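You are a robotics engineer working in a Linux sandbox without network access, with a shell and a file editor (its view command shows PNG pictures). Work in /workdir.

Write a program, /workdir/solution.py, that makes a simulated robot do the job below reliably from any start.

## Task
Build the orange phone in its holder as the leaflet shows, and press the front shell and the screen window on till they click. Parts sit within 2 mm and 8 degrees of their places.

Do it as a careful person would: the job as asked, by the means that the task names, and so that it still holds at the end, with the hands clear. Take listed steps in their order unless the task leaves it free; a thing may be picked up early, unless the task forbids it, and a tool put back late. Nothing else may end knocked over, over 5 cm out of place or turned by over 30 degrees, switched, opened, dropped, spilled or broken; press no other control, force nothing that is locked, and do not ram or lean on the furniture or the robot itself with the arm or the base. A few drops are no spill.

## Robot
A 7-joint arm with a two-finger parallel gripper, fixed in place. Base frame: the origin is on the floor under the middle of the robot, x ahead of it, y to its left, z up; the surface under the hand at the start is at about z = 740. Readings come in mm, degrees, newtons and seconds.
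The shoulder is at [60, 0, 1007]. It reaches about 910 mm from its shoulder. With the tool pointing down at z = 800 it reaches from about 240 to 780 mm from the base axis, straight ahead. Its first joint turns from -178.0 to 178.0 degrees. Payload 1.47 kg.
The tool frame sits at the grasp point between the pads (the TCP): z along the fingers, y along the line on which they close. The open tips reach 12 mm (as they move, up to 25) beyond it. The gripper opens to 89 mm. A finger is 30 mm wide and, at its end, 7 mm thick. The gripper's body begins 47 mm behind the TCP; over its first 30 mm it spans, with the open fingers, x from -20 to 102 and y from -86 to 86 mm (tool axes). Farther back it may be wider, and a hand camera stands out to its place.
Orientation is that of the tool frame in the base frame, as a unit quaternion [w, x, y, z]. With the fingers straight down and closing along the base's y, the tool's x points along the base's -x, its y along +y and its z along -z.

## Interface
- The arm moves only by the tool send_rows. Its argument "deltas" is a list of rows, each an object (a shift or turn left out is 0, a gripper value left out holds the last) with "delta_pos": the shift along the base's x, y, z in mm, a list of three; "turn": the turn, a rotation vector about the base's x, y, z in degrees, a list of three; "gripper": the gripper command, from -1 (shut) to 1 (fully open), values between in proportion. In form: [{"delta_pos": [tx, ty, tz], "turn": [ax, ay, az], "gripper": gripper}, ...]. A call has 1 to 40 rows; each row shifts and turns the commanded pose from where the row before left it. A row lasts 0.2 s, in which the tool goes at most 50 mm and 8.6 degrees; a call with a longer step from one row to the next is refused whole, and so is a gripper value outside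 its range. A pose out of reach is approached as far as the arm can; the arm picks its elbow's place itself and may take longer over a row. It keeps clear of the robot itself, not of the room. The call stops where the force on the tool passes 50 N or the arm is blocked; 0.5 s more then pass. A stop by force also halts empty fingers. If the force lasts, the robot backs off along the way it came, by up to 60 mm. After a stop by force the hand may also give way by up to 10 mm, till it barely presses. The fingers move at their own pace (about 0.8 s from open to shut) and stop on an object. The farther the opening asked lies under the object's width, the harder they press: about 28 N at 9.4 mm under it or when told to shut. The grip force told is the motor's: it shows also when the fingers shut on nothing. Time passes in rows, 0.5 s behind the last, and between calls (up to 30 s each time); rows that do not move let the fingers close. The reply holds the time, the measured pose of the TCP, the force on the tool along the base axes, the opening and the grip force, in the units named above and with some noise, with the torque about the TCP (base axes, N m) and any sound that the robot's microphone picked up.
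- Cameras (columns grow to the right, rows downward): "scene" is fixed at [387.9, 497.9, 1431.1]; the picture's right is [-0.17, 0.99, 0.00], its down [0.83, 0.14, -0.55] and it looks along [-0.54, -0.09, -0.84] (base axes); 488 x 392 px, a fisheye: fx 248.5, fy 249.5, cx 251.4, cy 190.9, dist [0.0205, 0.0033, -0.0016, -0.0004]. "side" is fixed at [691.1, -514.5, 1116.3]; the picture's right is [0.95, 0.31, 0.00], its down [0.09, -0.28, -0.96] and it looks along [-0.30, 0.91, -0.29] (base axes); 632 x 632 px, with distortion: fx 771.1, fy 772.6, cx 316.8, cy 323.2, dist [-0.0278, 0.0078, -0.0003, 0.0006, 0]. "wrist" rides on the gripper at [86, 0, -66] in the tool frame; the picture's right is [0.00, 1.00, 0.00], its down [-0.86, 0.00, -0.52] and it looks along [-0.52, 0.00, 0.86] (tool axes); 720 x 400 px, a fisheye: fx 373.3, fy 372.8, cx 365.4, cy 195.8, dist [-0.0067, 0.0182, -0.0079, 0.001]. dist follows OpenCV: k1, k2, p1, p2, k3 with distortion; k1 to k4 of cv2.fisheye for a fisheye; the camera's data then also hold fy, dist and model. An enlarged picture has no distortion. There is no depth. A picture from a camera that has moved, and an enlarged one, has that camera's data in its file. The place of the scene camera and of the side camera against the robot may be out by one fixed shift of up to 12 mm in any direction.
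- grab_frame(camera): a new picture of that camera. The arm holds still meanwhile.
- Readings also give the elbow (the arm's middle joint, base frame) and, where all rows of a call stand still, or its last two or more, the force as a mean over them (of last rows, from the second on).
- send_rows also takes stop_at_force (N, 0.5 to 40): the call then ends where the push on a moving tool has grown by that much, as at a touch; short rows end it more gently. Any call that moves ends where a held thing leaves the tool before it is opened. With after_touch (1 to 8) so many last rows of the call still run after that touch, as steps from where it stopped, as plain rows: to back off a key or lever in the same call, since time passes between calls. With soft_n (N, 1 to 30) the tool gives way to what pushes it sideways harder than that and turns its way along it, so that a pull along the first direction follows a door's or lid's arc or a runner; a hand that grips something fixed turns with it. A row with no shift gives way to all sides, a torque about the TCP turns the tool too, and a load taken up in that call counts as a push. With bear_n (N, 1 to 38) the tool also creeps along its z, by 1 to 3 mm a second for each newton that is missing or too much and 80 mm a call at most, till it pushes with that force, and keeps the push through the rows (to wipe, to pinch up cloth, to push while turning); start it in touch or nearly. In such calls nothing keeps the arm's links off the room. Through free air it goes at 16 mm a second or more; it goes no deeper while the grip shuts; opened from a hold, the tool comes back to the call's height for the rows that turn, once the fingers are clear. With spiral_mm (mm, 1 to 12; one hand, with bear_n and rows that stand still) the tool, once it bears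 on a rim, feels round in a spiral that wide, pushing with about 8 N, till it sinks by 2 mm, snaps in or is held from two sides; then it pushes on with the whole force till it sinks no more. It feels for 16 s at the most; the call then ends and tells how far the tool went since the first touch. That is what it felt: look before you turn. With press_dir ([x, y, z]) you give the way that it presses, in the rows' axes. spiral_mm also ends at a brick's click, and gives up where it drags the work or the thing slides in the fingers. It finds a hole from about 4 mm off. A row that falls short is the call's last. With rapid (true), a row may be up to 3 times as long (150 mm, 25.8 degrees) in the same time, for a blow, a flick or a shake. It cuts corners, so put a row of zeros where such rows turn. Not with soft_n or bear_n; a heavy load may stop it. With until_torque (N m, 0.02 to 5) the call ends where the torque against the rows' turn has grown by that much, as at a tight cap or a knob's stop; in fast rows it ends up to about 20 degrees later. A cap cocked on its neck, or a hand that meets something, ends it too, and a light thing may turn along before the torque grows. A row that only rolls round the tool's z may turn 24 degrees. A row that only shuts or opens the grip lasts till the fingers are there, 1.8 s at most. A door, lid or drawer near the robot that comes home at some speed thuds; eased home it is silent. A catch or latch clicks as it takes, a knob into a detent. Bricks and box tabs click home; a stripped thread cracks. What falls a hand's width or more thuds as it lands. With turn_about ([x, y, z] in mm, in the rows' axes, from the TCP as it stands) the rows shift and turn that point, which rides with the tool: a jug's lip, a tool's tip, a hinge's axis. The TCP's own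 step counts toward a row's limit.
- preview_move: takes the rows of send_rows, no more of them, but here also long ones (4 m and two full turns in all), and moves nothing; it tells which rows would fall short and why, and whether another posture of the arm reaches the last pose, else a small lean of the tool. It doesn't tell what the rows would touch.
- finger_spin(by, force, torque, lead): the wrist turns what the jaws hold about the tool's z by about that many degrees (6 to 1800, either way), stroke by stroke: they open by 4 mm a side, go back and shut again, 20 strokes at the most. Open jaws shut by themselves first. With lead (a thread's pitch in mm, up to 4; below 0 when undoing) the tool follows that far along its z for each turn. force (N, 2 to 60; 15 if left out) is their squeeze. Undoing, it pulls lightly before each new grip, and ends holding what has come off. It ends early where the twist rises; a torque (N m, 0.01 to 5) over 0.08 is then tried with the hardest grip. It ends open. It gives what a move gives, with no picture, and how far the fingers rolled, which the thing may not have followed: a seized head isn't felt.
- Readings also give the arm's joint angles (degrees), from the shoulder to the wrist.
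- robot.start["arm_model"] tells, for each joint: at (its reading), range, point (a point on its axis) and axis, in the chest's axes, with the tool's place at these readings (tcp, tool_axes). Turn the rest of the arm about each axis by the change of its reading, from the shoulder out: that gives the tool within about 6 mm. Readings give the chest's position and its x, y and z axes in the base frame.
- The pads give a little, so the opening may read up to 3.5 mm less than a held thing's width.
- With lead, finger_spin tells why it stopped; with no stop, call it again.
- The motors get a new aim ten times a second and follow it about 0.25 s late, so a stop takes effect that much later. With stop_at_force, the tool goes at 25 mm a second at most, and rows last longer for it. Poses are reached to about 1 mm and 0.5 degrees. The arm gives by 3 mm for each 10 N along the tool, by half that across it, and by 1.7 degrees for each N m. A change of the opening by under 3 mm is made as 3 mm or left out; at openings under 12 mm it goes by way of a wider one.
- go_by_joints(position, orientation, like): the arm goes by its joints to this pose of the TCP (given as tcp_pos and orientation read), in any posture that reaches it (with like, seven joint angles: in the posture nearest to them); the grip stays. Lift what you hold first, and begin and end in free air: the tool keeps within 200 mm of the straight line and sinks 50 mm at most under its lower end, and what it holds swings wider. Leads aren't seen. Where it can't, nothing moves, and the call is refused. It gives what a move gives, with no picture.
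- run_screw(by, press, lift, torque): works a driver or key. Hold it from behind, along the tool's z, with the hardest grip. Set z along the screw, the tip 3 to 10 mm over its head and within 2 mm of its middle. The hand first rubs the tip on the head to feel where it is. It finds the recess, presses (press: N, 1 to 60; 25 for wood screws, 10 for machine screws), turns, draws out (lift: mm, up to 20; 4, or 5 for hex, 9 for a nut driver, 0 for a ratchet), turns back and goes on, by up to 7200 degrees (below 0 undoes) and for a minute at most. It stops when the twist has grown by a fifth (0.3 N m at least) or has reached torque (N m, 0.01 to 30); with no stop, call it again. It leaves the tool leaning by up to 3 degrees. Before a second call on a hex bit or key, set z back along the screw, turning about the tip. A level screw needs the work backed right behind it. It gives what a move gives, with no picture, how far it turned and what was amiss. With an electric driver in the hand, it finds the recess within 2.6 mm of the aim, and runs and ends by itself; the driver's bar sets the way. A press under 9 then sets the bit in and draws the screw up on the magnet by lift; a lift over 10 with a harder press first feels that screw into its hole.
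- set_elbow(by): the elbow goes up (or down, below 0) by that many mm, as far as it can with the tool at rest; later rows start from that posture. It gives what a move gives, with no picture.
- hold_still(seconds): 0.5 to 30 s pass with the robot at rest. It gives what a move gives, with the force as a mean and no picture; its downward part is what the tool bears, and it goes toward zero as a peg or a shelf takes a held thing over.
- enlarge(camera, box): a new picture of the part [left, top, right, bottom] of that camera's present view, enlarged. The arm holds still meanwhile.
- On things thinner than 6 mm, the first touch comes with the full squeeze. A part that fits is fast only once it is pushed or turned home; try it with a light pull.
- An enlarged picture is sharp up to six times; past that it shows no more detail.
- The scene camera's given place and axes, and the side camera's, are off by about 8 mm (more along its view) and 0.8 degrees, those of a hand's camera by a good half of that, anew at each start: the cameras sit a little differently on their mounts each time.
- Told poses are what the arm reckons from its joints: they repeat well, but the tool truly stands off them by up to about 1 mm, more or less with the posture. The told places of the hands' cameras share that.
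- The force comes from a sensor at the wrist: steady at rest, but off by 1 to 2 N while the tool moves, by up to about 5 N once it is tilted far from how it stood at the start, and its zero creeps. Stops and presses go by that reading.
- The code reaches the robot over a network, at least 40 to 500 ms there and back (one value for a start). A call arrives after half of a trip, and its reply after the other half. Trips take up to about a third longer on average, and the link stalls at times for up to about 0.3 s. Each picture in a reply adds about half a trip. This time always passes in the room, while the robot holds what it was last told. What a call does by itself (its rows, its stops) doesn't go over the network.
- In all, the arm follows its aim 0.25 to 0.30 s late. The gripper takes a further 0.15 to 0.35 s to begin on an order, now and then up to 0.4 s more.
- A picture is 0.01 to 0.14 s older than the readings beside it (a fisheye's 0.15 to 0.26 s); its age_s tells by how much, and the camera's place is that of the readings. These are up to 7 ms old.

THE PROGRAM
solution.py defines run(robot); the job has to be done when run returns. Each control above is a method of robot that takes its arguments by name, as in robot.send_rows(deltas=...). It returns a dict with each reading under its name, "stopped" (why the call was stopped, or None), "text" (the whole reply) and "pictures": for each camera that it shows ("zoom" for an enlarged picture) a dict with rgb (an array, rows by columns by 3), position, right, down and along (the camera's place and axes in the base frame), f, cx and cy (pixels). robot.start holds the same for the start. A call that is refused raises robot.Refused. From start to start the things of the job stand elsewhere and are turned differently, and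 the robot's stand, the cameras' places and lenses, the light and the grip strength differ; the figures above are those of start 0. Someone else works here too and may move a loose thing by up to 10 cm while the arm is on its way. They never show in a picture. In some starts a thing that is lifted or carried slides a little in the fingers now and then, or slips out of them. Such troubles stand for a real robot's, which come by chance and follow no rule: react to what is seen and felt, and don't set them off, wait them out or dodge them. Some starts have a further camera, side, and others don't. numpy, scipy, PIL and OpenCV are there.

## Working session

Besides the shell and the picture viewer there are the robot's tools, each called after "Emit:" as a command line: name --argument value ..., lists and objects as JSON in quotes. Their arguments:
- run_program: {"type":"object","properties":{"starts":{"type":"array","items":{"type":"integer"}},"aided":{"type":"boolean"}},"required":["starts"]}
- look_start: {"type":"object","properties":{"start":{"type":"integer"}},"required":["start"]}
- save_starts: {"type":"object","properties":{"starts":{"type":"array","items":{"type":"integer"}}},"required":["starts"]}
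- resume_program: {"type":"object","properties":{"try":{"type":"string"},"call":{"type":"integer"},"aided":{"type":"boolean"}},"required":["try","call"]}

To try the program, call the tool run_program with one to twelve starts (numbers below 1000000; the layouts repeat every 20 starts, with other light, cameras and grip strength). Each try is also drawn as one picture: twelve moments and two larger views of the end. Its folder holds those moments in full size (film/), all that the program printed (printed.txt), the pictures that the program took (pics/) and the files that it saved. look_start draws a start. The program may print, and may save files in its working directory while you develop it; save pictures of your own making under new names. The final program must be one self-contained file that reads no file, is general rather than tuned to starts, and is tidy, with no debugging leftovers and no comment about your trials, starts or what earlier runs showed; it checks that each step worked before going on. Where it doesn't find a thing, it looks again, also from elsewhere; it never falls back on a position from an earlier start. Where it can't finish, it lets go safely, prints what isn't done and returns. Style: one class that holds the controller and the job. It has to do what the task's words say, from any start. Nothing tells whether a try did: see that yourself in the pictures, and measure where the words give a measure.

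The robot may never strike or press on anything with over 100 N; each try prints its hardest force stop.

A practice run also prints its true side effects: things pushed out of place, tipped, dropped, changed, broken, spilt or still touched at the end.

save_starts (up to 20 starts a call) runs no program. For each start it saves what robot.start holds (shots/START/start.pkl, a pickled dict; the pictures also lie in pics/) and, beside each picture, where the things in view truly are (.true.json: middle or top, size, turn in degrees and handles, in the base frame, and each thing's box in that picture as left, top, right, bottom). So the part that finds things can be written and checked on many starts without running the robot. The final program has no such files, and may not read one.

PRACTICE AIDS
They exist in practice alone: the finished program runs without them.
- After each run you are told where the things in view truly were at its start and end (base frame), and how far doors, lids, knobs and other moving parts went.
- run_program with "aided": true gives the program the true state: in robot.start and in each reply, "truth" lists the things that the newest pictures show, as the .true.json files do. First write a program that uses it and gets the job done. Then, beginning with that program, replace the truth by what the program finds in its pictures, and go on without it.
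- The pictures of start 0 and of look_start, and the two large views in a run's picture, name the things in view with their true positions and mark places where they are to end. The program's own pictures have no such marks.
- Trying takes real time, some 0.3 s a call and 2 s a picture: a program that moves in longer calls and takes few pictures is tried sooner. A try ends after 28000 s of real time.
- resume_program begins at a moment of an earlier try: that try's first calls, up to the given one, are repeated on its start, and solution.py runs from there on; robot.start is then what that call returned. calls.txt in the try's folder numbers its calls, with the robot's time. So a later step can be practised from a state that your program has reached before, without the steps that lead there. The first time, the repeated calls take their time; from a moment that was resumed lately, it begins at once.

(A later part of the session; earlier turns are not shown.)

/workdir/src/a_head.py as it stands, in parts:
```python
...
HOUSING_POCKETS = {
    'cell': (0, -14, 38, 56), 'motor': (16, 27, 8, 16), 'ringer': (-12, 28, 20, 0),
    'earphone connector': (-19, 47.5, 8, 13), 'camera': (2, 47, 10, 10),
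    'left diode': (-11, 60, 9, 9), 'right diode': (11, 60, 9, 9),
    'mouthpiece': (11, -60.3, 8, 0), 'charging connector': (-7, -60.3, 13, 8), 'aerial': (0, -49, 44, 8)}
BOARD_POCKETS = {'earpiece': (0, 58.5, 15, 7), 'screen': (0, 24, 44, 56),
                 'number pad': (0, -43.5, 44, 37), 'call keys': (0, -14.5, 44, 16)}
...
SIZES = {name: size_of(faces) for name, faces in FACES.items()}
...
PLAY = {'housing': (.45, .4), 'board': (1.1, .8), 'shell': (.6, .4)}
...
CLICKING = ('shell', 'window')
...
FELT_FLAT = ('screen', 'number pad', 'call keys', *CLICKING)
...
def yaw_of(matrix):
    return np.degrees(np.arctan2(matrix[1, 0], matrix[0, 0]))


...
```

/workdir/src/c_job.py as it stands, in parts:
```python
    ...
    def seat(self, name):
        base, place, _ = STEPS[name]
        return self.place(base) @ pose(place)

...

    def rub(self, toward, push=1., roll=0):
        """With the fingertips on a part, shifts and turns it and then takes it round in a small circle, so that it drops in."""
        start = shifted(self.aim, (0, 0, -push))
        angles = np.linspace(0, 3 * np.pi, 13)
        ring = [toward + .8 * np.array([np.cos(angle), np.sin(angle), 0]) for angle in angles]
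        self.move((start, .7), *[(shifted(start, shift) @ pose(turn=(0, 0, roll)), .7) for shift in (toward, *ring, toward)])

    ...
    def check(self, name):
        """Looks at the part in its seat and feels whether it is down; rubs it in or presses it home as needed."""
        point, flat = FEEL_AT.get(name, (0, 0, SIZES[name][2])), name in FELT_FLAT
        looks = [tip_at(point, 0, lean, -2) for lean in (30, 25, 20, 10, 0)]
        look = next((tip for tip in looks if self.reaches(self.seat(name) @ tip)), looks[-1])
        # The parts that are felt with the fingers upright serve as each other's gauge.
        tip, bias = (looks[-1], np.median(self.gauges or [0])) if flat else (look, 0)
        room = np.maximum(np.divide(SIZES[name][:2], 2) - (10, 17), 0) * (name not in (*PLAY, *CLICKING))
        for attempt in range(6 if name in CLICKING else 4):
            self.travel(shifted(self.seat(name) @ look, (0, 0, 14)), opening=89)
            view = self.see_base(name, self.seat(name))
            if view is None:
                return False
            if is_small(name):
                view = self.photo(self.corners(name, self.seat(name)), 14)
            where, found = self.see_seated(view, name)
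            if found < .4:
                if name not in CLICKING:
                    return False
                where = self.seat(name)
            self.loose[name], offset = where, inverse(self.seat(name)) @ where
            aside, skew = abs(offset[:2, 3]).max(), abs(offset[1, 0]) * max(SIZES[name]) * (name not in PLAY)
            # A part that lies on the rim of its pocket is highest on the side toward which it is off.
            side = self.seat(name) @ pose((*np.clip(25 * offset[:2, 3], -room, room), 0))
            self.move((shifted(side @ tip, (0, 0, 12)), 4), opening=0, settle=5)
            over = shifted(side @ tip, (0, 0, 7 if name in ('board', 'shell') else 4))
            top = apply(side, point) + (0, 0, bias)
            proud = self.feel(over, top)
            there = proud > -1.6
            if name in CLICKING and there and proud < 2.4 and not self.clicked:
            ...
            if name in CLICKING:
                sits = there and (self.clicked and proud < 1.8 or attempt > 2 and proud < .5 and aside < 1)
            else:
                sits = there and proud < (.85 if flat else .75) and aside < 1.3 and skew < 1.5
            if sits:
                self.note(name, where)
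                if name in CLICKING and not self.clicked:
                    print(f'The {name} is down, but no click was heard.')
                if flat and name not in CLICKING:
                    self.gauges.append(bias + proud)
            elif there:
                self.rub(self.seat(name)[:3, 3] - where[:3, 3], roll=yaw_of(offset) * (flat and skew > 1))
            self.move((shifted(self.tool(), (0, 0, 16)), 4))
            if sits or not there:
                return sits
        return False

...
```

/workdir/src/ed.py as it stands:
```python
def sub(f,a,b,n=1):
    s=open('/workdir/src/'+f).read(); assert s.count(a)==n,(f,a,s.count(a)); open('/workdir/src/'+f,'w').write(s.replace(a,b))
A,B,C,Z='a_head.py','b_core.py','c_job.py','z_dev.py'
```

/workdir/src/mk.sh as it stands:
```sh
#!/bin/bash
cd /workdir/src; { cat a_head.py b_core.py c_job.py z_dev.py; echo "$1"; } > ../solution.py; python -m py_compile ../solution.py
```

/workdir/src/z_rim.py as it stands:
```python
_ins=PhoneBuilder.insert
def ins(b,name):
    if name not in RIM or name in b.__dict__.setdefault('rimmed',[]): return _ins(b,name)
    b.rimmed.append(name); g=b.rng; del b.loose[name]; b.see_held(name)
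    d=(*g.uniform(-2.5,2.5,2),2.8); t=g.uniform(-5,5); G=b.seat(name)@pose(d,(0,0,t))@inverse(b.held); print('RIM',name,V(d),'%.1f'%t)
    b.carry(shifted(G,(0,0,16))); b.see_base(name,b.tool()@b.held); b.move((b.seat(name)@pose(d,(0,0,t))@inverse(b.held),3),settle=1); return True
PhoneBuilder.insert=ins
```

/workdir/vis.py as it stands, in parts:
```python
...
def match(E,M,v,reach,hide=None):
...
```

Emit:
run_program --starts '[1400,1401,1402,1403,1404,1405,1406,1407,1408,1409,1410,1411]' --aided true

```text
start 1400: the program ran to its end; ended at 644 s after 296 calls; force stops 0; side effects: none; picture: runs/065_start1400/film.png
truly, at the start (base frame, mm): rear housing middle [343.0, 436.0, 752.0], turned -47.0 degrees; phone cell middle [580.0, 249.0, 756.0], turned -44.0 degrees; ringer middle [626.0, 210.0, 756.0], turned -44.0 degrees; vibrator motor middle [491.0, 152.0, 756.0], turned -44.0 degrees; rear camera middle [534.0, 110.0, 756.0], turned -44.0 degrees; torch diode middle [456.0, 117.0, 756.0], turned -44.0 degrees; torch diode middle [499.0, 75.0, 756.0], turned -44.0 degrees; earphone connector middle [574.0, 66.0, 756.0], turned -44.0 degrees; aerial strip middle [547.0, 176.0, 756.0], turned -44.0 degrees; charging connector middle [540.0, 31.0, 756.0], turned -44.0 degrees; mouthpiece capsule middle [421.0, 81.0, 756.0], turned -44.0 degrees; main board middle [648.0, 138.0, 754.0], turned -44.0 degrees; phone screen middle [251.0, 350.0, 755.0], turned -47.0 degrees; earpiece middle [464.0, 39.0, 755.0], turned -44.0 degrees; call key strip middle [261.0, 232.0, 757.0], turned -47.0 degrees; number pad middle [195.0, 297.0, 757.0], turned -47.0 degrees
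truly, at the end (base frame, mm): rear housing middle [463.0, 264.0, 756.0], turned -45.0 degrees; phone cell middle [453.0, 255.0, 755.0], turned -45.0 degrees; ringer middle [626.0, 211.0, 756.0], turned -44.0 degrees; vibrator motor middle [491.0, 153.0, 756.0], turned -44.0 degrees; rear camera middle [534.0, 111.0, 756.0], turned -44.0 degrees; torch diode middle [456.0, 117.0, 756.0], turned -44.0 degrees; torch diode middle [499.0, 75.0, 756.0], turned -44.0 degrees; earphone connector middle [574.0, 66.0, 756.0], turned -44.0 degrees; aerial strip middle [429.0, 230.0, 755.0], turned -45.0 degrees; charging connector middle [540.0, 32.0, 756.0], turned -44.0 degrees; mouthpiece capsule middle [421.0, 81.0, 756.0], turned -44.0 degrees; main board middle [463.0, 264.0, 760.0], turned -45.0 degrees; phone screen middle [479.0, 281.0, 762.0], turned -45.0 degrees; earpiece middle [464.0, 39.0, 755.0], turned -44.0 degrees; call key strip middle [453.0, 254.0, 763.0], turned -45.0 degrees; number pad middle [433.0, 234.0, 763.0], turned -45.0 degrees
cell:1/0 aerial:1/0 screen:1/0 number :1/0 noswing call ke:1/0 | fitted 7

start 1401: the program ran to its end; ended at 832 s after 362 calls; force stops 0; side effects: none; picture: runs/065_start1401/film.png
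truly, at the start (base frame, mm): rear housing middle [343.0, 446.0, 752.0], turned -44.0 degrees; phone cell middle [601.0, 242.0, 756.0], turned -47.0 degrees; ringer middle [645.0, 201.0, 756.0], turned -47.0 degrees; vibrator motor middle [508.0, 148.0, 756.0], turned -47.0 degrees; rear camera middle [549.0, 104.0, 756.0], turned -47.0 degrees; torch diode middle [471.0, 114.0, 756.0], turned -47.0 degrees; torch diode middle [513.0, 70.0, 756.0], turned -47.0 degrees; earphone connector middle [587.0, 58.0, 756.0], turned -47.0 degrees; aerial strip middle [565.0, 169.0, 756.0], turned -47.0 degrees; charging connector middle [552.0, 25.0, 756.0], turned -47.0 degrees; mouthpiece capsule middle [435.0, 79.0, 756.0], turned -47.0 degrees; main board middle [664.0, 128.0, 754.0], turned -47.0 degrees; phone screen middle [256.0, 355.0, 755.0], turned -44.0 degrees; earpiece middle [476.0, 36.0, 755.0], turned -47.0 degrees; call key strip middle [271.0, 238.0, 757.0], turned -44.0 degrees; number pad middle [203.0, 300.0, 757.0], turned -44.0 degrees
truly, at the end (base frame, mm): rear housing middle [463.0, 264.0, 756.0], turned -45.0 degrees; phone cell middle [453.0, 255.0, 755.0], turned -45.0 degrees; ringer middle [645.0, 201.0, 756.0], turned -47.0 degrees; vibrator motor middle [508.0, 148.0, 756.0], turned -47.0 degrees; rear camera middle [549.0, 104.0, 756.0], turned -47.0 degrees; torch diode middle [471.0, 114.0, 756.0], turned -47.0 degrees; torch diode middle [513.0, 70.0, 756.0], turned -47.0 degrees; earphone connector middle [587.0, 58.0, 756.0], turned -47.0 degrees; aerial strip middle [428.0, 230.0, 755.0], turned -45.0 degrees; charging connector middle [552.0, 25.0, 756.0], turned -47.0 degrees; mouthpiece capsule middle [435.0, 79.0,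 756.0], turned -47.0 degrees; main board middle [463.0, 264.0, 760.0], turned -45.0 degrees; phone screen middle [480.0, 281.0, 762.0], turned -45.0 degrees; earpiece middle [476.0, 36.0, 755.0], turned -47.0 degrees; call key strip middle [452.0, 255.0, 764.0], turned -45.0 degrees; number pad middle [432.0, 233.0, 763.0], turned -46.0 degrees
cell:1/0 aerial:1/0 screen:1/0 number :1/0 call ke:1/0 | fitted 7

start 1402: the program ran to its end; ended at 865 s after 333 calls; force stops 0; side effects: none; picture: runs/065_start1402/film.png
truly, at the start (base frame, mm): rear housing middle [361.0, 400.0, 752.0], turned -30.0 degrees; phone cell middle [623.0, 213.0, 756.0], turned -42.0 degrees; ringer middle [670.0, 176.0, 756.0], turned -42.0 degrees; vibrator motor middle [537.0, 113.0, 756.0], turned -42.0 degrees; rear camera middle [581.0, 73.0, 756.0], turned -42.0 degrees; torch diode middle [503.0, 76.0, 756.0], turned -42.0 degrees; torch diode middle [547.0, 36.0, 756.0], turned -42.0 degrees; earphone connector middle [622.0, 29.0, 756.0], turned -42.0 degrees; aerial strip middle [592.0, 138.0, 756.0], turned -42.0 degrees; charging connector middle [590.0, -6.0, 756.0], turned -42.0 degrees; mouthpiece capsule middle [469.0, 39.0, 756.0], turned -42.0 degrees; main board middle [694.0, 105.0, 754.0], turned -42.0 degrees; phone screen middle [296.0, 307.0, 755.0], turned -41.0 degrees; earpiece middle [513.0, -1.0, 755.0], turned -42.0 degrees; call key strip middle [317.0, 190.0, 757.0], turned -41.0 degrees; number pad middle [245.0, 248.0, 757.0], turned -41.0 degrees
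truly, at the end (base frame, mm): rear housing middle [498.0, 229.0, 756.0], turned -45.0 degrees; phone cell middle [489.0, 219.0, 755.0], turned -45.0 degrees; ringer middle [670.0, 176.0, 756.0], turned -42.0 degrees; vibrator motor middle [537.0, 113.0, 756.0], turned -42.0 degrees; rear camera middle [581.0, 73.0, 756.0], turned -42.0 degrees; torch diode middle [503.0, 76.0, 756.0], turned -42.0 degrees; torch diode middle [547.0, 36.0, 756.0], turned -42.0 degrees; earphone connector middle [622.0, 29.0, 756.0], turned -42.0 degrees; aerial strip middle [464.0, 195.0, 755.0], turned -45.0 degrees; charging connector middle [590.0, -6.0, 756.0], turned -42.0 degrees; mouthpiece capsule middle [469.0, 39.0, 756.0], turned -42.0 degrees; main board middle [499.0, 229.0, 760.0], turned -45.0 degrees; phone screen middle [515.0, 246.0, 762.0], turned -45.0 degrees; earpiece middle [513.0, -1.0, 755.0], turned -42.0 degrees; call key strip middle [488.0, 218.0, 763.0], turned -45.0 degrees; number pad middle [468.0, 198.0, 763.0], turned -45.0 degrees
cell:1/0 aerial:1/0 screen:1/0 number :1/0 call ke:1/0 | fitted 7

start 1403: the program ran to its end; ended at 705 s after 323 calls; force stops 0; side effects: none; picture: runs/065_start1403/film.png
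truly, at the start (base frame, mm): rear housing middle [519.0, 483.0, 752.0], turned -45.0 degrees; phone cell middle [769.0, 294.0, 756.0], turned -47.0 degrees; ringer middle [813.0, 253.0, 756.0], turned -47.0 degrees; vibrator motor middle [676.0, 200.0, 756.0], turned -47.0 degrees; rear camera middle [717.0, 157.0, 756.0], turned -47.0 degrees; torch diode middle [640.0, 166.0, 756.0], turned -47.0 degrees; torch diode middle [681.0, 122.0, 756.0], turned -47.0 degrees; earphone connector middle [756.0, 110.0, 756.0], turned -47.0 degrees; aerial strip middle [733.0, 221.0, 756.0], turned -47.0 degrees; charging connector middle [721.0, 77.0, 756.0], turned -47.0 degrees; mouthpiece capsule middle [604.0, 131.0, 756.0], turned -47.0 degrees; main board middle [833.0, 180.0, 754.0], turned -47.0 degrees; phone screen middle [430.0, 393.0, 755.0], turned -45.0 degrees; earpiece middle [645.0, 88.0, 755.0], turned -47.0 degrees; call key strip middle [444.0, 276.0, 757.0], turned -45.0 degrees; number pad middle [376.0, 338.0, 757.0], turned -45.0 degrees
truly, at the end (base frame, mm): rear housing middle [639.0, 300.0, 756.0], turned -45.0 degrees; phone cell middle [630.0, 290.0, 755.0], turned -45.0 degrees; ringer middle [813.0, 253.0, 756.0], turned -47.0 degrees; vibrator motor middle [676.0, 200.0, 756.0], turned -47.0 degrees; rear camera middle [717.0, 157.0, 756.0], turned -47.0 degrees; torch diode middle [640.0, 166.0, 756.0], turned -47.0 degrees; torch diode middle [681.0, 122.0, 756.0], turned -47.0 degrees; earphone connector middle [756.0, 110.0, 756.0], turned -47.0 degrees; aerial strip middle [604.0, 266.0, 755.0], turned -45.0 degrees; charging connector middle [721.0, 77.0, 756.0], turned -47.0 degrees; mouthpiece capsule middle [604.0, 131.0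, 756.0], turned -47.0 degrees; main board middle [639.0, 301.0, 760.0], turned -45.0 degrees; phone screen middle [655.0, 318.0, 762.0], turned -45.0 degrees; earpiece middle [645.0, 88.0, 755.0], turned -47.0 degrees; call key strip middle [629.0, 290.0, 763.0], turned -45.0 degrees; number pad middle [608.0, 270.0, 763.0], turned -45.0 degrees
cell:1/0 aerial:1/0 screen:1/0 number :1/0 call ke:1/0 | fitted 7

start 1404: the program ran to its end; ended at 634 s after 284 calls; force stops 0; side effects: none; picture: runs/065_start1404/film.png
truly, at the start (base frame, mm): rear housing middle [514.0, 128.0, 752.0], turned -92.0 degrees; phone cell middle [538.0, -200.0, 756.0], turned -85.0 degrees; ringer middle [548.0, -260.0, 756.0], turned -85.0 degrees; vibrator motor middle [407.0, -216.0, 756.0], turned -85.0 degrees; rear camera middle [412.0, -275.0, 756.0], turned -85.0 degrees; torch diode middle [357.0, -220.0, 756.0], turned -85.0 degrees; torch diode middle [363.0, -280.0, 756.0], turned -85.0 degrees; earphone connector middle [414.0, -336.0, 756.0], turned -85.0 degrees; aerial strip middle [465.0, -235.0, 756.0], turned -85.0 degrees; charging connector middle [366.0, -340.0, 756.0], turned -85.0 degrees; mouthpiece capsule middle [308.0, -224.0, 756.0], turned -85.0 degrees; main board middle [517.0, -329.0, 754.0], turned -85.0 degrees; phone screen middle [388.0, 132.0, 755.0], turned -92.0 degrees; earpiece middle [313.0, -284.0, 755.0], turned -85.0 degrees; call key strip middle [311.0, 43.0, 757.0], turned -92.0 degrees; number pad middle [311.0, 135.0, 757.0], turned -92.0 degrees
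truly, at the end (base frame, mm): rear housing middle [464.0, -90.0, 756.0], turned -90.0 degrees; phone cell middle [450.0, -90.0, 755.0], turned -90.0 degrees; ringer middle [548.0, -260.0, 756.0], turned -85.0 degrees; vibrator motor middle [407.0, -216.0, 756.0], turned -85.0 degrees; rear camera middle [412.0, -275.0, 756.0], turned -85.0 degrees; torch diode middle [357.0, -220.0, 756.0], turned -85.0 degrees; torch diode middle [363.0, -280.0, 756.0], turned -85.0 degrees; earphone connector middle [414.0, -336.0, 756.0], turned -85.0 degrees; aerial strip middle [415.0, -90.0, 755.0], turned -90.0 degrees; charging connector middle [366.0, -340.0, 756.0], turned -85.0 degrees; mouthpiece capsule middle [308.0, -224.0, 756.0], turned -85.0 degrees; main board middle [463.0, -90.0, 760.0], turned -90.0 degrees; phone screen middle [488.0, -90.0, 762.0], turned -90.0 degrees; earpiece middle [313.0, -284.0, 755.0], turned -85.0 degrees; call key strip middle [449.0, -90.0, 763.0], turned -90.0 degrees; number pad middle [420.0, -90.0, 763.0], turned -90.0 degrees
cell:1/0 aerial:1/0 screen:1/0 number :1/0 call ke:1/0 | fitted 7

start 1405: the program ran to its end; ended at 877 s after 361 calls; force stops 0; side effects: none; picture: runs/065_start1405/film.png
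truly, at the start (base frame, mm): rear housing middle [516.0, 71.0, 752.0], turned -92.0 degrees; phone cell middle [535.0, -254.0, 756.0], turned -91.0 degrees; ringer middle [538.0, -314.0, 756.0], turned -91.0 degrees; vibrator motor middle [403.0, -257.0, 756.0], turned -91.0 degrees; rear camera middle [402.0, -317.0, 756.0], turned -91.0 degrees; torch diode middle [353.0, -256.0, 756.0], turned -91.0 degrees; torch diode middle [352.0, -316.0, 756.0], turned -91.0 degrees; earphone connector middle [398.0, -377.0, 756.0], turned -91.0 degrees; aerial strip middle [459.0, -281.0, 756.0], turned -91.0 degrees; charging connector middle [350.0, -376.0, 756.0], turned -91.0 degrees; mouthpiece capsule middle [303.0, -256.0, 756.0], turned -91.0 degrees; main board middle [502.0, -380.0, 754.0], turned -91.0 degrees; phone screen middle [390.0, 76.0, 755.0], turned -92.0 degrees; earpiece middle [302.0, -316.0, 755.0], turned -91.0 degrees; call key strip middle [312.0, -13.0, 757.0], turned -92.0 degrees; number pad middle [313.0, 80.0, 757.0], turned -92.0 degrees
truly, at the end (base frame, mm): rear housing middle [464.0, -139.0, 756.0], turned -90.0 degrees; phone cell middle [450.0, -140.0, 755.0], turned -90.0 degrees; ringer middle [538.0, -314.0, 756.0], turned -91.0 degrees; vibrator motor middle [403.0, -257.0, 756.0], turned -91.0 degrees; rear camera middle [402.0, -317.0, 756.0], turned -91.0 degrees; torch diode middle [353.0, -256.0, 756.0], turned -91.0 degrees; torch diode middle [352.0, -316.0, 756.0], turned -91.0 degrees; earphone connector middle [398.0, -377.0, 756.0], turned -91.0 degrees; aerial strip middle [415.0, -140.0, 755.0], turned -90.0 degrees; charging connector middle [350.0, -376.0, 756.0], turned -91.0 degrees; mouthpiece capsule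 middle [303.0, -256.0, 756.0], turned -91.0 degrees; main board middle [463.0, -140.0, 760.0], turned -90.0 degrees; phone screen middle [487.0, -139.0, 762.0], turned -90.0 degrees; earpiece middle [302.0, -316.0, 755.0], turned -91.0 degrees; call key strip middle [449.0, -140.0, 764.0], turned -89.0 degrees; number pad middle [420.0, -140.0, 763.0], turned -90.0 degrees
cell:1/0 aerial:2/3R1 screen:1/0 noswing number :1/0 noswing call ke:1/0 | fitted 7

start 1406: the program ran to its end; ended at 726 s after 298 calls; force stops 0; side effects: none; picture: runs/065_start1406/film.png
truly, at the start (base frame, mm): rear housing middle [513.0, 35.0, 752.0], turned -88.0 degrees; phone cell middle [547.0, -281.0, 756.0], turned -91.0 degrees; ringer middle [551.0, -341.0, 756.0], turned -91.0 degrees; vibrator motor middle [415.0, -283.0, 756.0], turned -91.0 degrees; rear camera middle [415.0, -343.0, 756.0], turned -91.0 degrees; torch diode middle [365.0, -283.0, 756.0], turned -91.0 degrees; torch diode middle [365.0, -343.0, 756.0], turned -91.0 degrees; earphone connector middle [410.0, -403.0, 756.0], turned -91.0 degrees; aerial strip middle [471.0, -308.0, 756.0], turned -91.0 degrees; charging connector middle [362.0, -403.0, 756.0], turned -91.0 degrees; mouthpiece capsule middle [315.0, -282.0, 756.0], turned -91.0 degrees; main board middle [514.0, -406.0, 754.0], turned -91.0 degrees; phone screen middle [387.0, 31.0, 755.0], turned -88.0 degrees; earpiece middle [315.0, -342.0, 755.0], turned -91.0 degrees; call key strip middle [317.0, -64.0, 757.0], turned -88.0 degrees; number pad middle [310.0, 28.0, 757.0], turned -88.0 degrees
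truly, at the end (base frame, mm): rear housing middle [464.0, -190.0, 756.0], turned -90.0 degrees; phone cell middle [450.0, -190.0, 755.0], turned -90.0 degrees; ringer middle [551.0, -341.0, 756.0], turned -91.0 degrees; vibrator motor middle [415.0, -283.0, 756.0], turned -91.0 degrees; rear camera middle [415.0, -343.0, 756.0], turned -91.0 degrees; torch diode middle [365.0, -283.0, 756.0], turned -91.0 degrees; torch diode middle [365.0, -343.0, 756.0], turned -91.0 degrees; earphone connector middle [410.0, -403.0, 756.0], turned -91.0 degrees; aerial strip middle [415.0, -191.0, 755.0], turned -89.0 degrees; charging connector middle [362.0, -403.0, 756.0], turned -91.0 degrees; mouthpiece capsule middle [315.0, -282.0, 756.0], turned -91.0 degrees; main board middle [463.0, -191.0, 760.0], turned -90.0 degrees; phone screen middle [488.0, -191.0, 762.0], turned -90.0 degrees; earpiece middle [315.0, -342.0, 755.0], turned -91.0 degrees; call key strip middle [449.0, -191.0, 763.0], turned -90.0 degrees; number pad middle [420.0, -191.0, 763.0], turned -90.0 degrees
cell:1/0 aerial:1/0 screen:1/0 number :1/0 call ke:1/0 | fitted 7

start 1407: the program ran to its end; ended at 1112 s after 492 calls; force stops 0; side effects: none; picture: runs/065_start1407/film.png
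truly, at the start (base frame, mm): rear housing middle [519.0, 396.0, 752.0], turned -44.0 degrees; phone cell middle [773.0, 204.0, 756.0], turned -47.0 degrees; ringer middle [817.0, 162.0, 756.0], turned -47.0 degrees; vibrator motor middle [679.0, 111.0, 756.0], turned -47.0 degrees; rear camera middle [719.0, 67.0, 756.0], turned -47.0 degrees; torch diode middle [642.0, 77.0, 756.0], turned -47.0 degrees; torch diode middle [682.0, 33.0, 756.0], turned -47.0 degrees; earphone connector middle [757.0, 20.0, 756.0], turned -47.0 degrees; aerial strip middle [736.0, 131.0, 756.0], turned -47.0 degrees; charging connector middle [722.0, -12.0, 756.0], turned -47.0 degrees; mouthpiece capsule middle [605.0, 43.0, 756.0], turned -47.0 degrees; main board middle [835.0, 89.0, 754.0], turned -47.0 degrees; phone screen middle [431.0, 305.0, 755.0], turned -44.0 degrees; earpiece middle [646.0, -1.0, 755.0], turned -47.0 degrees; call key strip middle [446.0, 188.0, 757.0], turned -44.0 degrees; number pad middle [378.0, 250.0, 757.0], turned -44.0 degrees
truly, at the end (base frame, mm): rear housing middle [639.0, 229.0, 756.0], turned -45.0 degrees; phone cell middle [629.0, 219.0, 755.0], turned -46.0 degrees; ringer middle [817.0, 162.0, 756.0], turned -47.0 degrees; vibrator motor middle [679.0, 111.0, 756.0], turned -47.0 degrees; rear camera middle [719.0, 67.0, 756.0], turned -47.0 degrees; torch diode middle [642.0, 77.0, 756.0], turned -47.0 degrees; torch diode middle [682.0, 33.0, 756.0], turned -47.0 degrees; earphone connector middle [757.0, 20.0, 756.0], turned -47.0 degrees; aerial strip middle [604.0, 194.0, 755.0], turned -45.0 degrees; charging connector middle [722.0, -12.0, 756.0], turned -47.0 degrees; mouthpiece capsule middle [605.0, 43.0, 756.0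], turned -47.0 degrees; main board middle [638.0, 229.0, 760.0], turned -45.0 degrees; phone screen middle [655.0, 246.0, 762.0], turned -45.0 degrees; earpiece middle [646.0, -1.0, 755.0], turned -47.0 degrees; call key strip middle [628.0, 219.0, 763.0], turned -45.0 degrees; number pad middle [607.0, 198.0, 763.0], turned -45.0 degrees
cell:1/0 aerial:1/0 screen:2/3R1 number :1/0 LOST call ke:3/5R2 | fitted 7

start 1408: the program ran to its end; ended at 823 s after 368 calls; force stops 0; side effects: none; picture: runs/065_start1408/film.png
truly, at the start (base frame, mm): rear housing middle [506.0, 114.0, 752.0], turned -89.0 degrees; phone cell middle [556.0, -191.0, 756.0], turned -90.0 degrees; ringer middle [560.0, -251.0, 756.0], turned -90.0 degrees; vibrator motor middle [424.0, -195.0, 756.0], turned -90.0 degrees; rear camera middle [424.0, -255.0, 756.0], turned -90.0 degrees; torch diode middle [374.0, -195.0, 756.0], turned -90.0 degrees; torch diode middle [374.0, -255.0, 756.0], turned -90.0 degrees; earphone connector middle [420.0, -315.0, 756.0], turned -90.0 degrees; aerial strip middle [480.0, -219.0, 756.0], turned -90.0 degrees; charging connector middle [372.0, -315.0, 756.0], turned -90.0 degrees; mouthpiece capsule middle [324.0, -195.0, 756.0], turned -90.0 degrees; main board middle [524.0, -317.0, 754.0], turned -90.0 degrees; phone screen middle [380.0, 112.0, 755.0], turned -89.0 degrees; earpiece middle [324.0, -255.0, 755.0], turned -90.0 degrees; call key strip middle [308.0, 19.0, 757.0], turned -89.0 degrees; number pad middle [303.0, 111.0, 757.0], turned -89.0 degrees
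truly, at the end (base frame, mm): rear housing middle [464.0, -90.0, 756.0], turned -90.0 degrees; phone cell middle [450.0, -90.0, 755.0], turned -90.0 degrees; ringer middle [560.0, -251.0, 756.0], turned -90.0 degrees; vibrator motor middle [424.0, -195.0, 756.0], turned -90.0 degrees; rear camera middle [424.0, -255.0, 756.0], turned -90.0 degrees; torch diode middle [374.0, -195.0, 756.0], turned -90.0 degrees; torch diode middle [374.0, -255.0, 756.0], turned -90.0 degrees; earphone connector middle [420.0, -315.0, 756.0], turned -90.0 degrees; aerial strip middle [415.0, -90.0, 755.0], turned -90.0 degrees; charging connector middle [372.0, -315.0, 756.0], turned -90.0 degrees; mouthpiece capsule middle [324.0, -195.0, 756.0], turned -90.0 degrees; main board middle [463.0, -91.0, 760.0], turned -90.0 degrees; phone screen middle [487.0, -90.0, 762.0], turned -90.0 degrees; earpiece middle [324.0, -255.0, 755.0], turned -90.0 degrees; call key strip middle [449.0, -91.0, 763.0], turned -90.0 degrees; number pad middle [420.0, -91.0, 763.0], turned -90.0 degrees
cell:1/0 aerial:1/0 screen:1/0 number :1/0 noswing noswing noswing call ke:2/3R1 | fitted 7

start 1409: the program ran to its end; ended at 1037 s after 411 calls; force stops 0; side effects: none; picture: runs/065_start1409/film.png
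truly, at the start (base frame, mm): rear housing middle [421.0, 448.0, 752.0], turned -47.0 degrees; phone cell middle [648.0, 251.0, 756.0], turned -44.0 degrees; ringer middle [694.0, 212.0, 756.0], turned -44.0 degrees; vibrator motor middle [560.0, 153.0, 756.0], turned -44.0 degrees; rear camera middle [603.0, 112.0, 756.0], turned -44.0 degrees; torch diode middle [525.0, 117.0, 756.0], turned -44.0 degrees; torch diode middle [568.0, 76.0, 756.0], turned -44.0 degrees; earphone connector middle [643.0, 67.0, 756.0], turned -44.0 degrees; aerial strip middle [616.0, 177.0, 756.0], turned -44.0 degrees; charging connector middle [610.0, 32.0, 756.0], turned -44.0 degrees; mouthpiece capsule middle [490.0, 81.0, 756.0], turned -44.0 degrees; main board middle [717.0, 140.0, 754.0], turned -44.0 degrees; phone screen middle [329.0, 361.0, 755.0], turned -47.0 degrees; earpiece middle [533.0, 40.0, 755.0], turned -44.0 degrees; call key strip middle [339.0, 244.0, 757.0], turned -47.0 degrees; number pad middle [273.0, 308.0, 757.0], turned -47.0 degrees
truly, at the end (base frame, mm): rear housing middle [534.0, 264.0, 756.0], turned -45.0 degrees; phone cell middle [524.0, 255.0, 755.0], turned -45.0 degrees; ringer middle [694.0, 212.0, 756.0], turned -44.0 degrees; vibrator motor middle [560.0, 153.0, 756.0], turned -44.0 degrees; rear camera middle [603.0, 112.0, 756.0], turned -44.0 degrees; torch diode middle [525.0, 117.0, 756.0], turned -44.0 degrees; torch diode middle [568.0, 76.0, 756.0], turned -44.0 degrees; earphone connector middle [643.0, 67.0, 756.0], turned -44.0 degrees; aerial strip middle [499.0, 230.0, 755.0], turned -45.0 degrees; charging connector middle [610.0, 32.0, 756.0], turned -44.0 degrees; mouthpiece capsule middle [490.0, 81.0,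 756.0], turned -44.0 degrees; main board middle [534.0, 265.0, 760.0], turned -45.0 degrees; phone screen middle [551.0, 281.0, 762.0], turned -45.0 degrees; earpiece middle [533.0, 40.0, 755.0], turned -44.0 degrees; call key strip middle [524.0, 254.0, 763.0], turned -45.0 degrees; number pad middle [503.0, 234.0, 763.0], turned -45.0 degrees
housing:1/3 cell:1/0 aerial:2/3R1 screen:1/0 number :1/0 call ke:1/0 | fitted 7

start 1410: the program ran to its end; ended at 654 s after 273 calls; force stops 0; side effects: none; picture: runs/065_start1410/film.png
truly, at the start (base frame, mm): rear housing middle [524.0, 483.0, 752.0], turned -47.0 degrees; phone cell middle [782.0, 282.0, 756.0], turned -45.0 degrees; ringer middle [827.0, 243.0, 756.0], turned -45.0 degrees; vibrator motor middle [691.0, 187.0, 756.0], turned -45.0 degrees; rear camera middle [734.0, 144.0, 756.0], turned -45.0 degrees; torch diode middle [656.0, 151.0, 756.0], turned -45.0 degrees; torch diode middle [698.0, 109.0, 756.0], turned -45.0 degrees; earphone connector middle [773.0, 99.0, 756.0], turned -45.0 degrees; aerial strip middle [748.0, 209.0, 756.0], turned -45.0 degrees; charging connector middle [739.0, 65.0, 756.0], turned -45.0 degrees; mouthpiece capsule middle [620.0, 116.0, 756.0], turned -45.0 degrees; main board middle [848.0, 171.0, 754.0], turned -45.0 degrees; phone screen middle [431.0, 397.0, 755.0], turned -47.0 degrees; earpiece middle [663.0, 74.0, 755.0], turned -45.0 degrees; call key strip middle [439.0, 279.0, 757.0], turned -47.0 degrees; number pad middle [375.0, 345.0, 757.0], turned -47.0 degrees
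truly, at the end (base frame, mm): rear housing middle [639.0, 300.0, 756.0], turned -45.0 degrees; phone cell middle [629.0, 290.0, 755.0], turned -45.0 degrees; ringer middle [827.0, 243.0, 756.0], turned -45.0 degrees; vibrator motor middle [691.0, 187.0, 756.0], turned -45.0 degrees; rear camera middle [734.0, 144.0, 756.0], turned -45.0 degrees; torch diode middle [656.0, 151.0, 756.0], turned -45.0 degrees; torch diode middle [698.0, 109.0, 756.0], turned -45.0 degrees; earphone connector middle [773.0, 99.0, 756.0], turned -45.0 degrees; aerial strip middle [604.0, 266.0, 755.0], turned -45.0 degrees; charging connector middle [739.0, 65.0, 756.0], turned -45.0 degrees; mouthpiece capsule middle [620.0, 116.0, 756.0], turned -45.0 degrees; main board middle [639.0, 301.0, 760.0], turned -45.0 degrees; phone screen middle [656.0, 318.0, 762.0], turned -45.0 degrees; earpiece middle [663.0, 74.0, 755.0], turned -45.0 degrees; call key strip middle [629.0, 291.0, 763.0], turned -45.0 degrees; number pad middle [608.0, 271.0, 763.0], turned -45.0 degrees
cell:1/0 aerial:1/0 screen:1/0 number :1/0 call ke:1/0 | fitted 7

start 1411: the program ran to its end; ended at 576 s after 276 calls; force stops 0; side effects: none; picture: runs/065_start1411/film.png
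truly, at the start (base frame, mm): rear housing middle [384.0, 409.0, 752.0], turned -46.0 degrees; phone cell middle [629.0, 217.0, 756.0], turned -42.0 degrees; ringer middle [676.0, 180.0, 756.0], turned -42.0 degrees; vibrator motor middle [543.0, 117.0, 756.0], turned -42.0 degrees; rear camera middle [588.0, 77.0, 756.0], turned -42.0 degrees; torch diode middle [510.0, 80.0, 756.0], turned -42.0 degrees; torch diode middle [554.0, 40.0, 756.0], turned -42.0 degrees; earphone connector middle [629.0, 33.0, 756.0], turned -42.0 degrees; aerial strip middle [599.0, 142.0, 756.0], turned -42.0 degrees; charging connector middle [597.0, -2.0, 756.0], turned -42.0 degrees; mouthpiece capsule middle [476.0, 43.0, 756.0], turned -42.0 degrees; main board middle [701.0, 109.0, 754.0], turned -42.0 degrees; phone screen middle [294.0, 321.0, 755.0], turned -46.0 degrees; earpiece middle [520.0, 3.0, 755.0], turned -42.0 degrees; call key strip middle [305.0, 203.0, 757.0], turned -46.0 degrees; number pad middle [239.0, 267.0, 757.0], turned -46.0 degrees
truly, at the end (base frame, mm): rear housing middle [498.0, 229.0, 756.0], turned -45.0 degrees; phone cell middle [488.0, 220.0, 755.0], turned -45.0 degrees; ringer middle [676.0, 180.0, 756.0], turned -42.0 degrees; vibrator motor middle [543.0, 117.0, 756.0], turned -42.0 degrees; rear camera middle [588.0, 77.0, 756.0], turned -42.0 degrees; torch diode middle [510.0, 80.0, 756.0], turned -42.0 degrees; torch diode middle [554.0, 40.0, 756.0], turned -42.0 degrees; earphone connector middle [629.0, 33.0, 756.0], turned -42.0 degrees; aerial strip middle [464.0, 195.0, 755.0], turned -44.0 degrees; charging connector middle [597.0, -2.0, 756.0], turned -42.0 degrees; mouthpiece capsule middle [476.0, 43.0, 756.0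], turned -42.0 degrees; main board middle [498.0, 229.0, 760.0], turned -45.0 degrees; phone screen middle [515.0, 246.0, 762.0], turned -45.0 degrees; earpiece middle [520.0, 3.0, 755.0], turned -42.0 degrees; call key strip middle [488.0, 219.0, 763.0], turned -45.0 degrees; number pad middle [468.0, 198.0, 763.0], turned -44.0 degrees
cell:1/0 aerial:1/0 screen:1/0 number :1/0 call ke:1/0 | fitted 7
```

```bash
cd /workdir && cat > /tmp/y.py <<'EOF'
import glob,re,sys
for f in sorted(glob.glob('runs/%s_*/log.txt'%sys.argv[1])):
    cur=None; out=[]
    for l in open(f):
        l=l.rstrip()
        if l.startswith('CHECK '): cur=l[6:]; tr=[]; T=''
        if cur and l.startswith('   TRUE'): T=re.sub(r'.*(yaw.*?) \[.*',r'\1',l).replace('yaw ','y').replace(' tilt ','t')
        m=re.match(r'   touch True tip ([-\d.]+) proud ([-\d.]+)',l)
        if m and cur: tr.append('%s:%s'%(T,m[2]))
        if l.startswith('   check'):
            if cur not in('housing','board'): out.append('%s[%s]%s'%(cur[:4],' '.join(tr),'' if 'True' in l else 'X'))
            cur=None
    print(f[14:18],' '.join(out))
EOF
python /tmp/y.py 065
```

```text
1400 cell[y1t3:1.21 y0t0:-0.46] aeri[y1t0:-0.42] scre[y2t2:0.35 y0t0:-0.75] numb[y2t3:1.51 y2t2:1.65 y2t2:1.02 y2t2:1.44]X numb[y0t0:0.32] call[y-1t0:1.67 y0t0:-0.10]
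1401 cell[y-1t3:1.37 y-1t3:1.37 y0t1:-0.23] aeri[y1t0:1.66 y1t22:0.52] scre[y1t2:0.87 y0t0:-0.36] numb[y-1t1:1.57 y-1t2:1.46 y-1t2:1.57 y0t0:0.08] call[y4t0:1.44 y0t2:1.36 y0t2:1.22 y0t2:1.07]X call[y0t2:1.18 y0t2:1.43 y0t2:1.00 y0t2:0.71]
1402 cell[y3t3:2.02 y0t0:0.11] aeri[y-1t17:0.26] scre[y-3t2:1.66 y0t0:-0.04] numb[y5t3:1.56 y3t3:1.71 y1t2:1.32 y1t2:1.43]X numb[y0t0:0.06] call[y4t0:1.36 y4t0:1.48 y3t4:0.95 y0t0:-0.06]X call[y0t0:0.14]
1403 cell[y5t0:2.13 y-0t2:0.05] aeri[y-0t0:0.08] scre[y-1t2:1.26 y-0t0:-0.09] numb[y2t2:1.74 y2t2:1.43 y1t2:1.80 y-0t0:0.02] call[y-1t6:1.21 y-1t6:1.58 y-0t6:1.23 y-0t6:1.43]X call[y-0t6:1.25 y-1t6:1.36 y-1t6:0.83]
1404 cell[y-3t3:2.12 y0t0:0.29] aeri[y0t3:1.64 y0t0:-0.15] scre[y1t2:1.03 y0t0:-0.15] numb[y1t2:1.41 y1t2:0.30] call[y3t5:1.54 y0t0:0.33]
1405 cell[y4t0:1.91 y4t0:2.05 y1t3:0.31] aeri[]X aeri[]X aeri[y0t0:0.01] scre[y-4t0:1.33 y0t0:-0.37] numb[y3t3:1.81 y1t2:1.54 y0t0:0.49] call[y3t3:1.22 y1t2:0.64]
1406 cell[y-4t3:2.07 y0t2:0.13] aeri[y1t0:-0.05] scre[y3t0:1.37 y0t0:-0.34] numb[y4t3:2.52 y3t1:1.71 y0t0:-0.16] call[y2t6:1.78 y0t0:0.94 y0t0:0.65]
1407 cell[y3t3:1.74 y-1t0:-0.15] aeri[y-1t17:0.71] scre[]X scre[y-0t0:-0.53] numb[y3t0:1.90 y2t2:1.54 y1t2:1.78 y-0t0:0.34] call[y2t3:1.32 y1t2:1.12 y1t2:1.55 y1t2:1.35]X call[y1t2:1.05 y1t2:1.25 y1t2:1.46 y1t2:1.38]X call[y-0t0:0.33]
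1408 cell[y-1t0:1.79 y-0t0:0.02] aeri[y-4t0:1.85 y-0t0:0.06] scre[y-3t2:1.24 y-0t0:-0.42] numb[y2t0:1.82 y2t2:1.95 y1t2:1.68 y-0t0:0.30] call[]X call[y-0t0:0.31]
1409 cell[y1t3:1.61 y0t1:0.07] aeri[y3t10:2.12 y3t10:1.30]X aeri[]X aeri[y0t0:0.07] scre[y4t0:1.25 y0t0:-0.31] numb[y5t3:2.14 y3t3:1.95 y3t2:1.94 y2t2:2.06]X numb[y2t2:1.85 y2t2:1.75 y2t2:1.36 y0t0:0.55] call[y-3t7:2.94 y0t0:0.09]
1410 cell[y-5t4:1.70 y0t0:-0.42] aeri[y-1t3:-0.34 y0t0:-0.27] scre[y3t2:1.09 y0t0:-0.57] numb[y-2t2:1.35 y-2t2:1.74 y0t0:0.53] call[y3t12:2.04 y1t6:0.56]
1411 cell[y3t3:1.91 y0t0:0.35] aeri[y2t20:0.43] scre[y5t0:1.35 y1t0:-0.21] numb[y3t2:1.52 y1t0:0.24] call[y1t0:1.32 y0t0:0.16]
```

```bash
cd /workdir/src && cat > /tmp/e.py <<'EOF'
from ed import *
sub(C,'''push=1., roll=0):''','''push=1., roll=0, radius=.8):''')
sub(C,'''toward + .8 * np.array''','''toward + radius * np.array''')
sub(C,'''                self.rub(self.seat(name)[:3, 3] - where[:3, 3], roll=yaw_of(offset) * (flat and skew > 1))''',
'''                self.rub(self.seat(name)[:3, 3] - where[:3, 3], roll=yaw_of(offset) * (flat and skew > 1),
                         radius=.8 + .4 * attempt * (flat and pocketed))''')
sub(C,'''0) * (name not in (*PLAY, *CLICKING))''','''0) * pocketed''')
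sub(C,'''max(SIZES[name]) * (name not in PLAY)''','''max(SIZES[name]) * pocketed''')
sub(C,'''                if flat and name not in CLICKING:''','''                if flat and pocketed:''')
sub(C,'''name in FELT_FLAT
''','''name in FELT_FLAT
        pocketed = name in HOUSING_POCKETS or name in BOARD_POCKETS
''')
EOF
PYTHONPATH=. python /tmp/e.py; grep -n "def rub" c_job.py; sed -n '/def rub/,/# Getting a stray/p' c_job.py; ./mk.sh "$(cat z_rim.py)
short()
RIM=['earpiece','screen','number pad','call keys']; EXTRA=RIM+['window']"
```

```text
268:    def rub(self, toward, push=1., roll=0, radius=.8):
    def rub(self, toward, push=1., roll=0, radius=.8):
        """With the fingertips on a part, shifts and turns it and then takes it round in a small circle, so that it drops in."""
        start = shifted(self.aim, (0, 0, -push))
        angles = np.linspace(0, 3 * np.pi, 13)
        ring = [toward + radius * np.array([np.cos(angle), np.sin(angle), 0]) for angle in angles]
        self.move((start, .7), *[(shifted(start, shift) @ pose(turn=(0, 0, roll)), .7) for shift in (toward, *ring, toward)])

    def see_seated(self, view, name):
        """Fits a part at its seat. Returns its pose and the share of its outline that was found."""
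        return fit(view, MARKS.get(name, name), self.seat(name), freedom(name, 3, 0, 5), self.solids(view, name), 3, (-4, 0, 4))

    def check(self, name):
        """Looks at the part in its seat and feels whether it is down; rubs it in or presses it home as needed."""
        point, flat = FEEL_AT.get(name, (0, 0, SIZES[name][2])), name in FELT_FLAT
        pocketed = name in HOUSING_POCKETS or name in BOARD_POCKETS
        looks = [tip_at(point, 0, lean, -2) for lean in (30, 25, 20, 10, 0)]
        look = next((tip for tip in looks if self.reaches(self.seat(name) @ tip)), looks[-1])
        # The parts that are felt with the fingers upright serve as each other's gauge.
        tip, bias = (looks[-1], np.median(self.gauges or [0])) if flat else (look, 0)
        room = np.maximum(np.divide(SIZES[name][:2], 2) - (10, 17), 0) * pocketed
        for attempt in range(6 if name in CLICKING else 4):
            self.travel(shifted(self.seat(name) @ look, (0, 0, 14)), opening=89)
            view = self.see_base(name, self.seat(name))
            if view is None:
                return False
            if is_small(name):
                view = self.photo(self.corners(name, self.seat(name)), 14)
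            where, found = self.see_seated(view, name)
            if found < .4:
                if name not in CLICKING:
                    return False
                where = self.seat(name)
            self.loose[name], offset = where, inverse(self.seat(name)) @ where
            aside, skew = abs(offset[:2, 3]).max(), abs(offset[1, 0]) * max(SIZES[name]) * pocketed
            # A part that lies on the rim of its pocket is highest on the side toward which it is off.
            side = self.seat(name) @ pose((*np.clip(25 * offset[:2, 3], -room, room), 0))
            self.move((shifted(side @ tip, (0, 0, 12)), 4), opening=0, settle=5)
            over = shifted(side @ tip, (0, 0, 7 if name in ('board', 'shell') else 4))
            top = apply(side, point) + (0, 0, bias)
            proud = self.feel(over, top)
            there = proud > -1.6
            if name in CLICKING and there and proud < 2.4 and not self.clicked:
                self.press()
                proud = self.feel(over, top)
            if name in CLICKING:
                sits = there and (self.clicked and proud < 1.8 or attempt > 2 and proud < .5 and aside < 1)
            else:
                sits = there and proud < (.85 if flat else .75) and aside < 1.3 and skew < 1.5
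            if sits:
                self.note(name, where)
                if name in CLICKING and not self.clicked:
                    print(f'The {name} is down, but no click was heard.')
                if flat and pocketed:
                    self.gauges.append(bias + proud)
            elif there:
                self.rub(self.seat(name)[:3, 3] - where[:3, 3], roll=yaw_of(offset) * (flat and skew > 1),
                         radius=.8 + .4 * attempt * (flat and pocketed))
            self.move((shifted(self.tool(), (0, 0, 16)), 4))
            if sits or not there:
                return sits
        return False

    # Getting a stray part back
```

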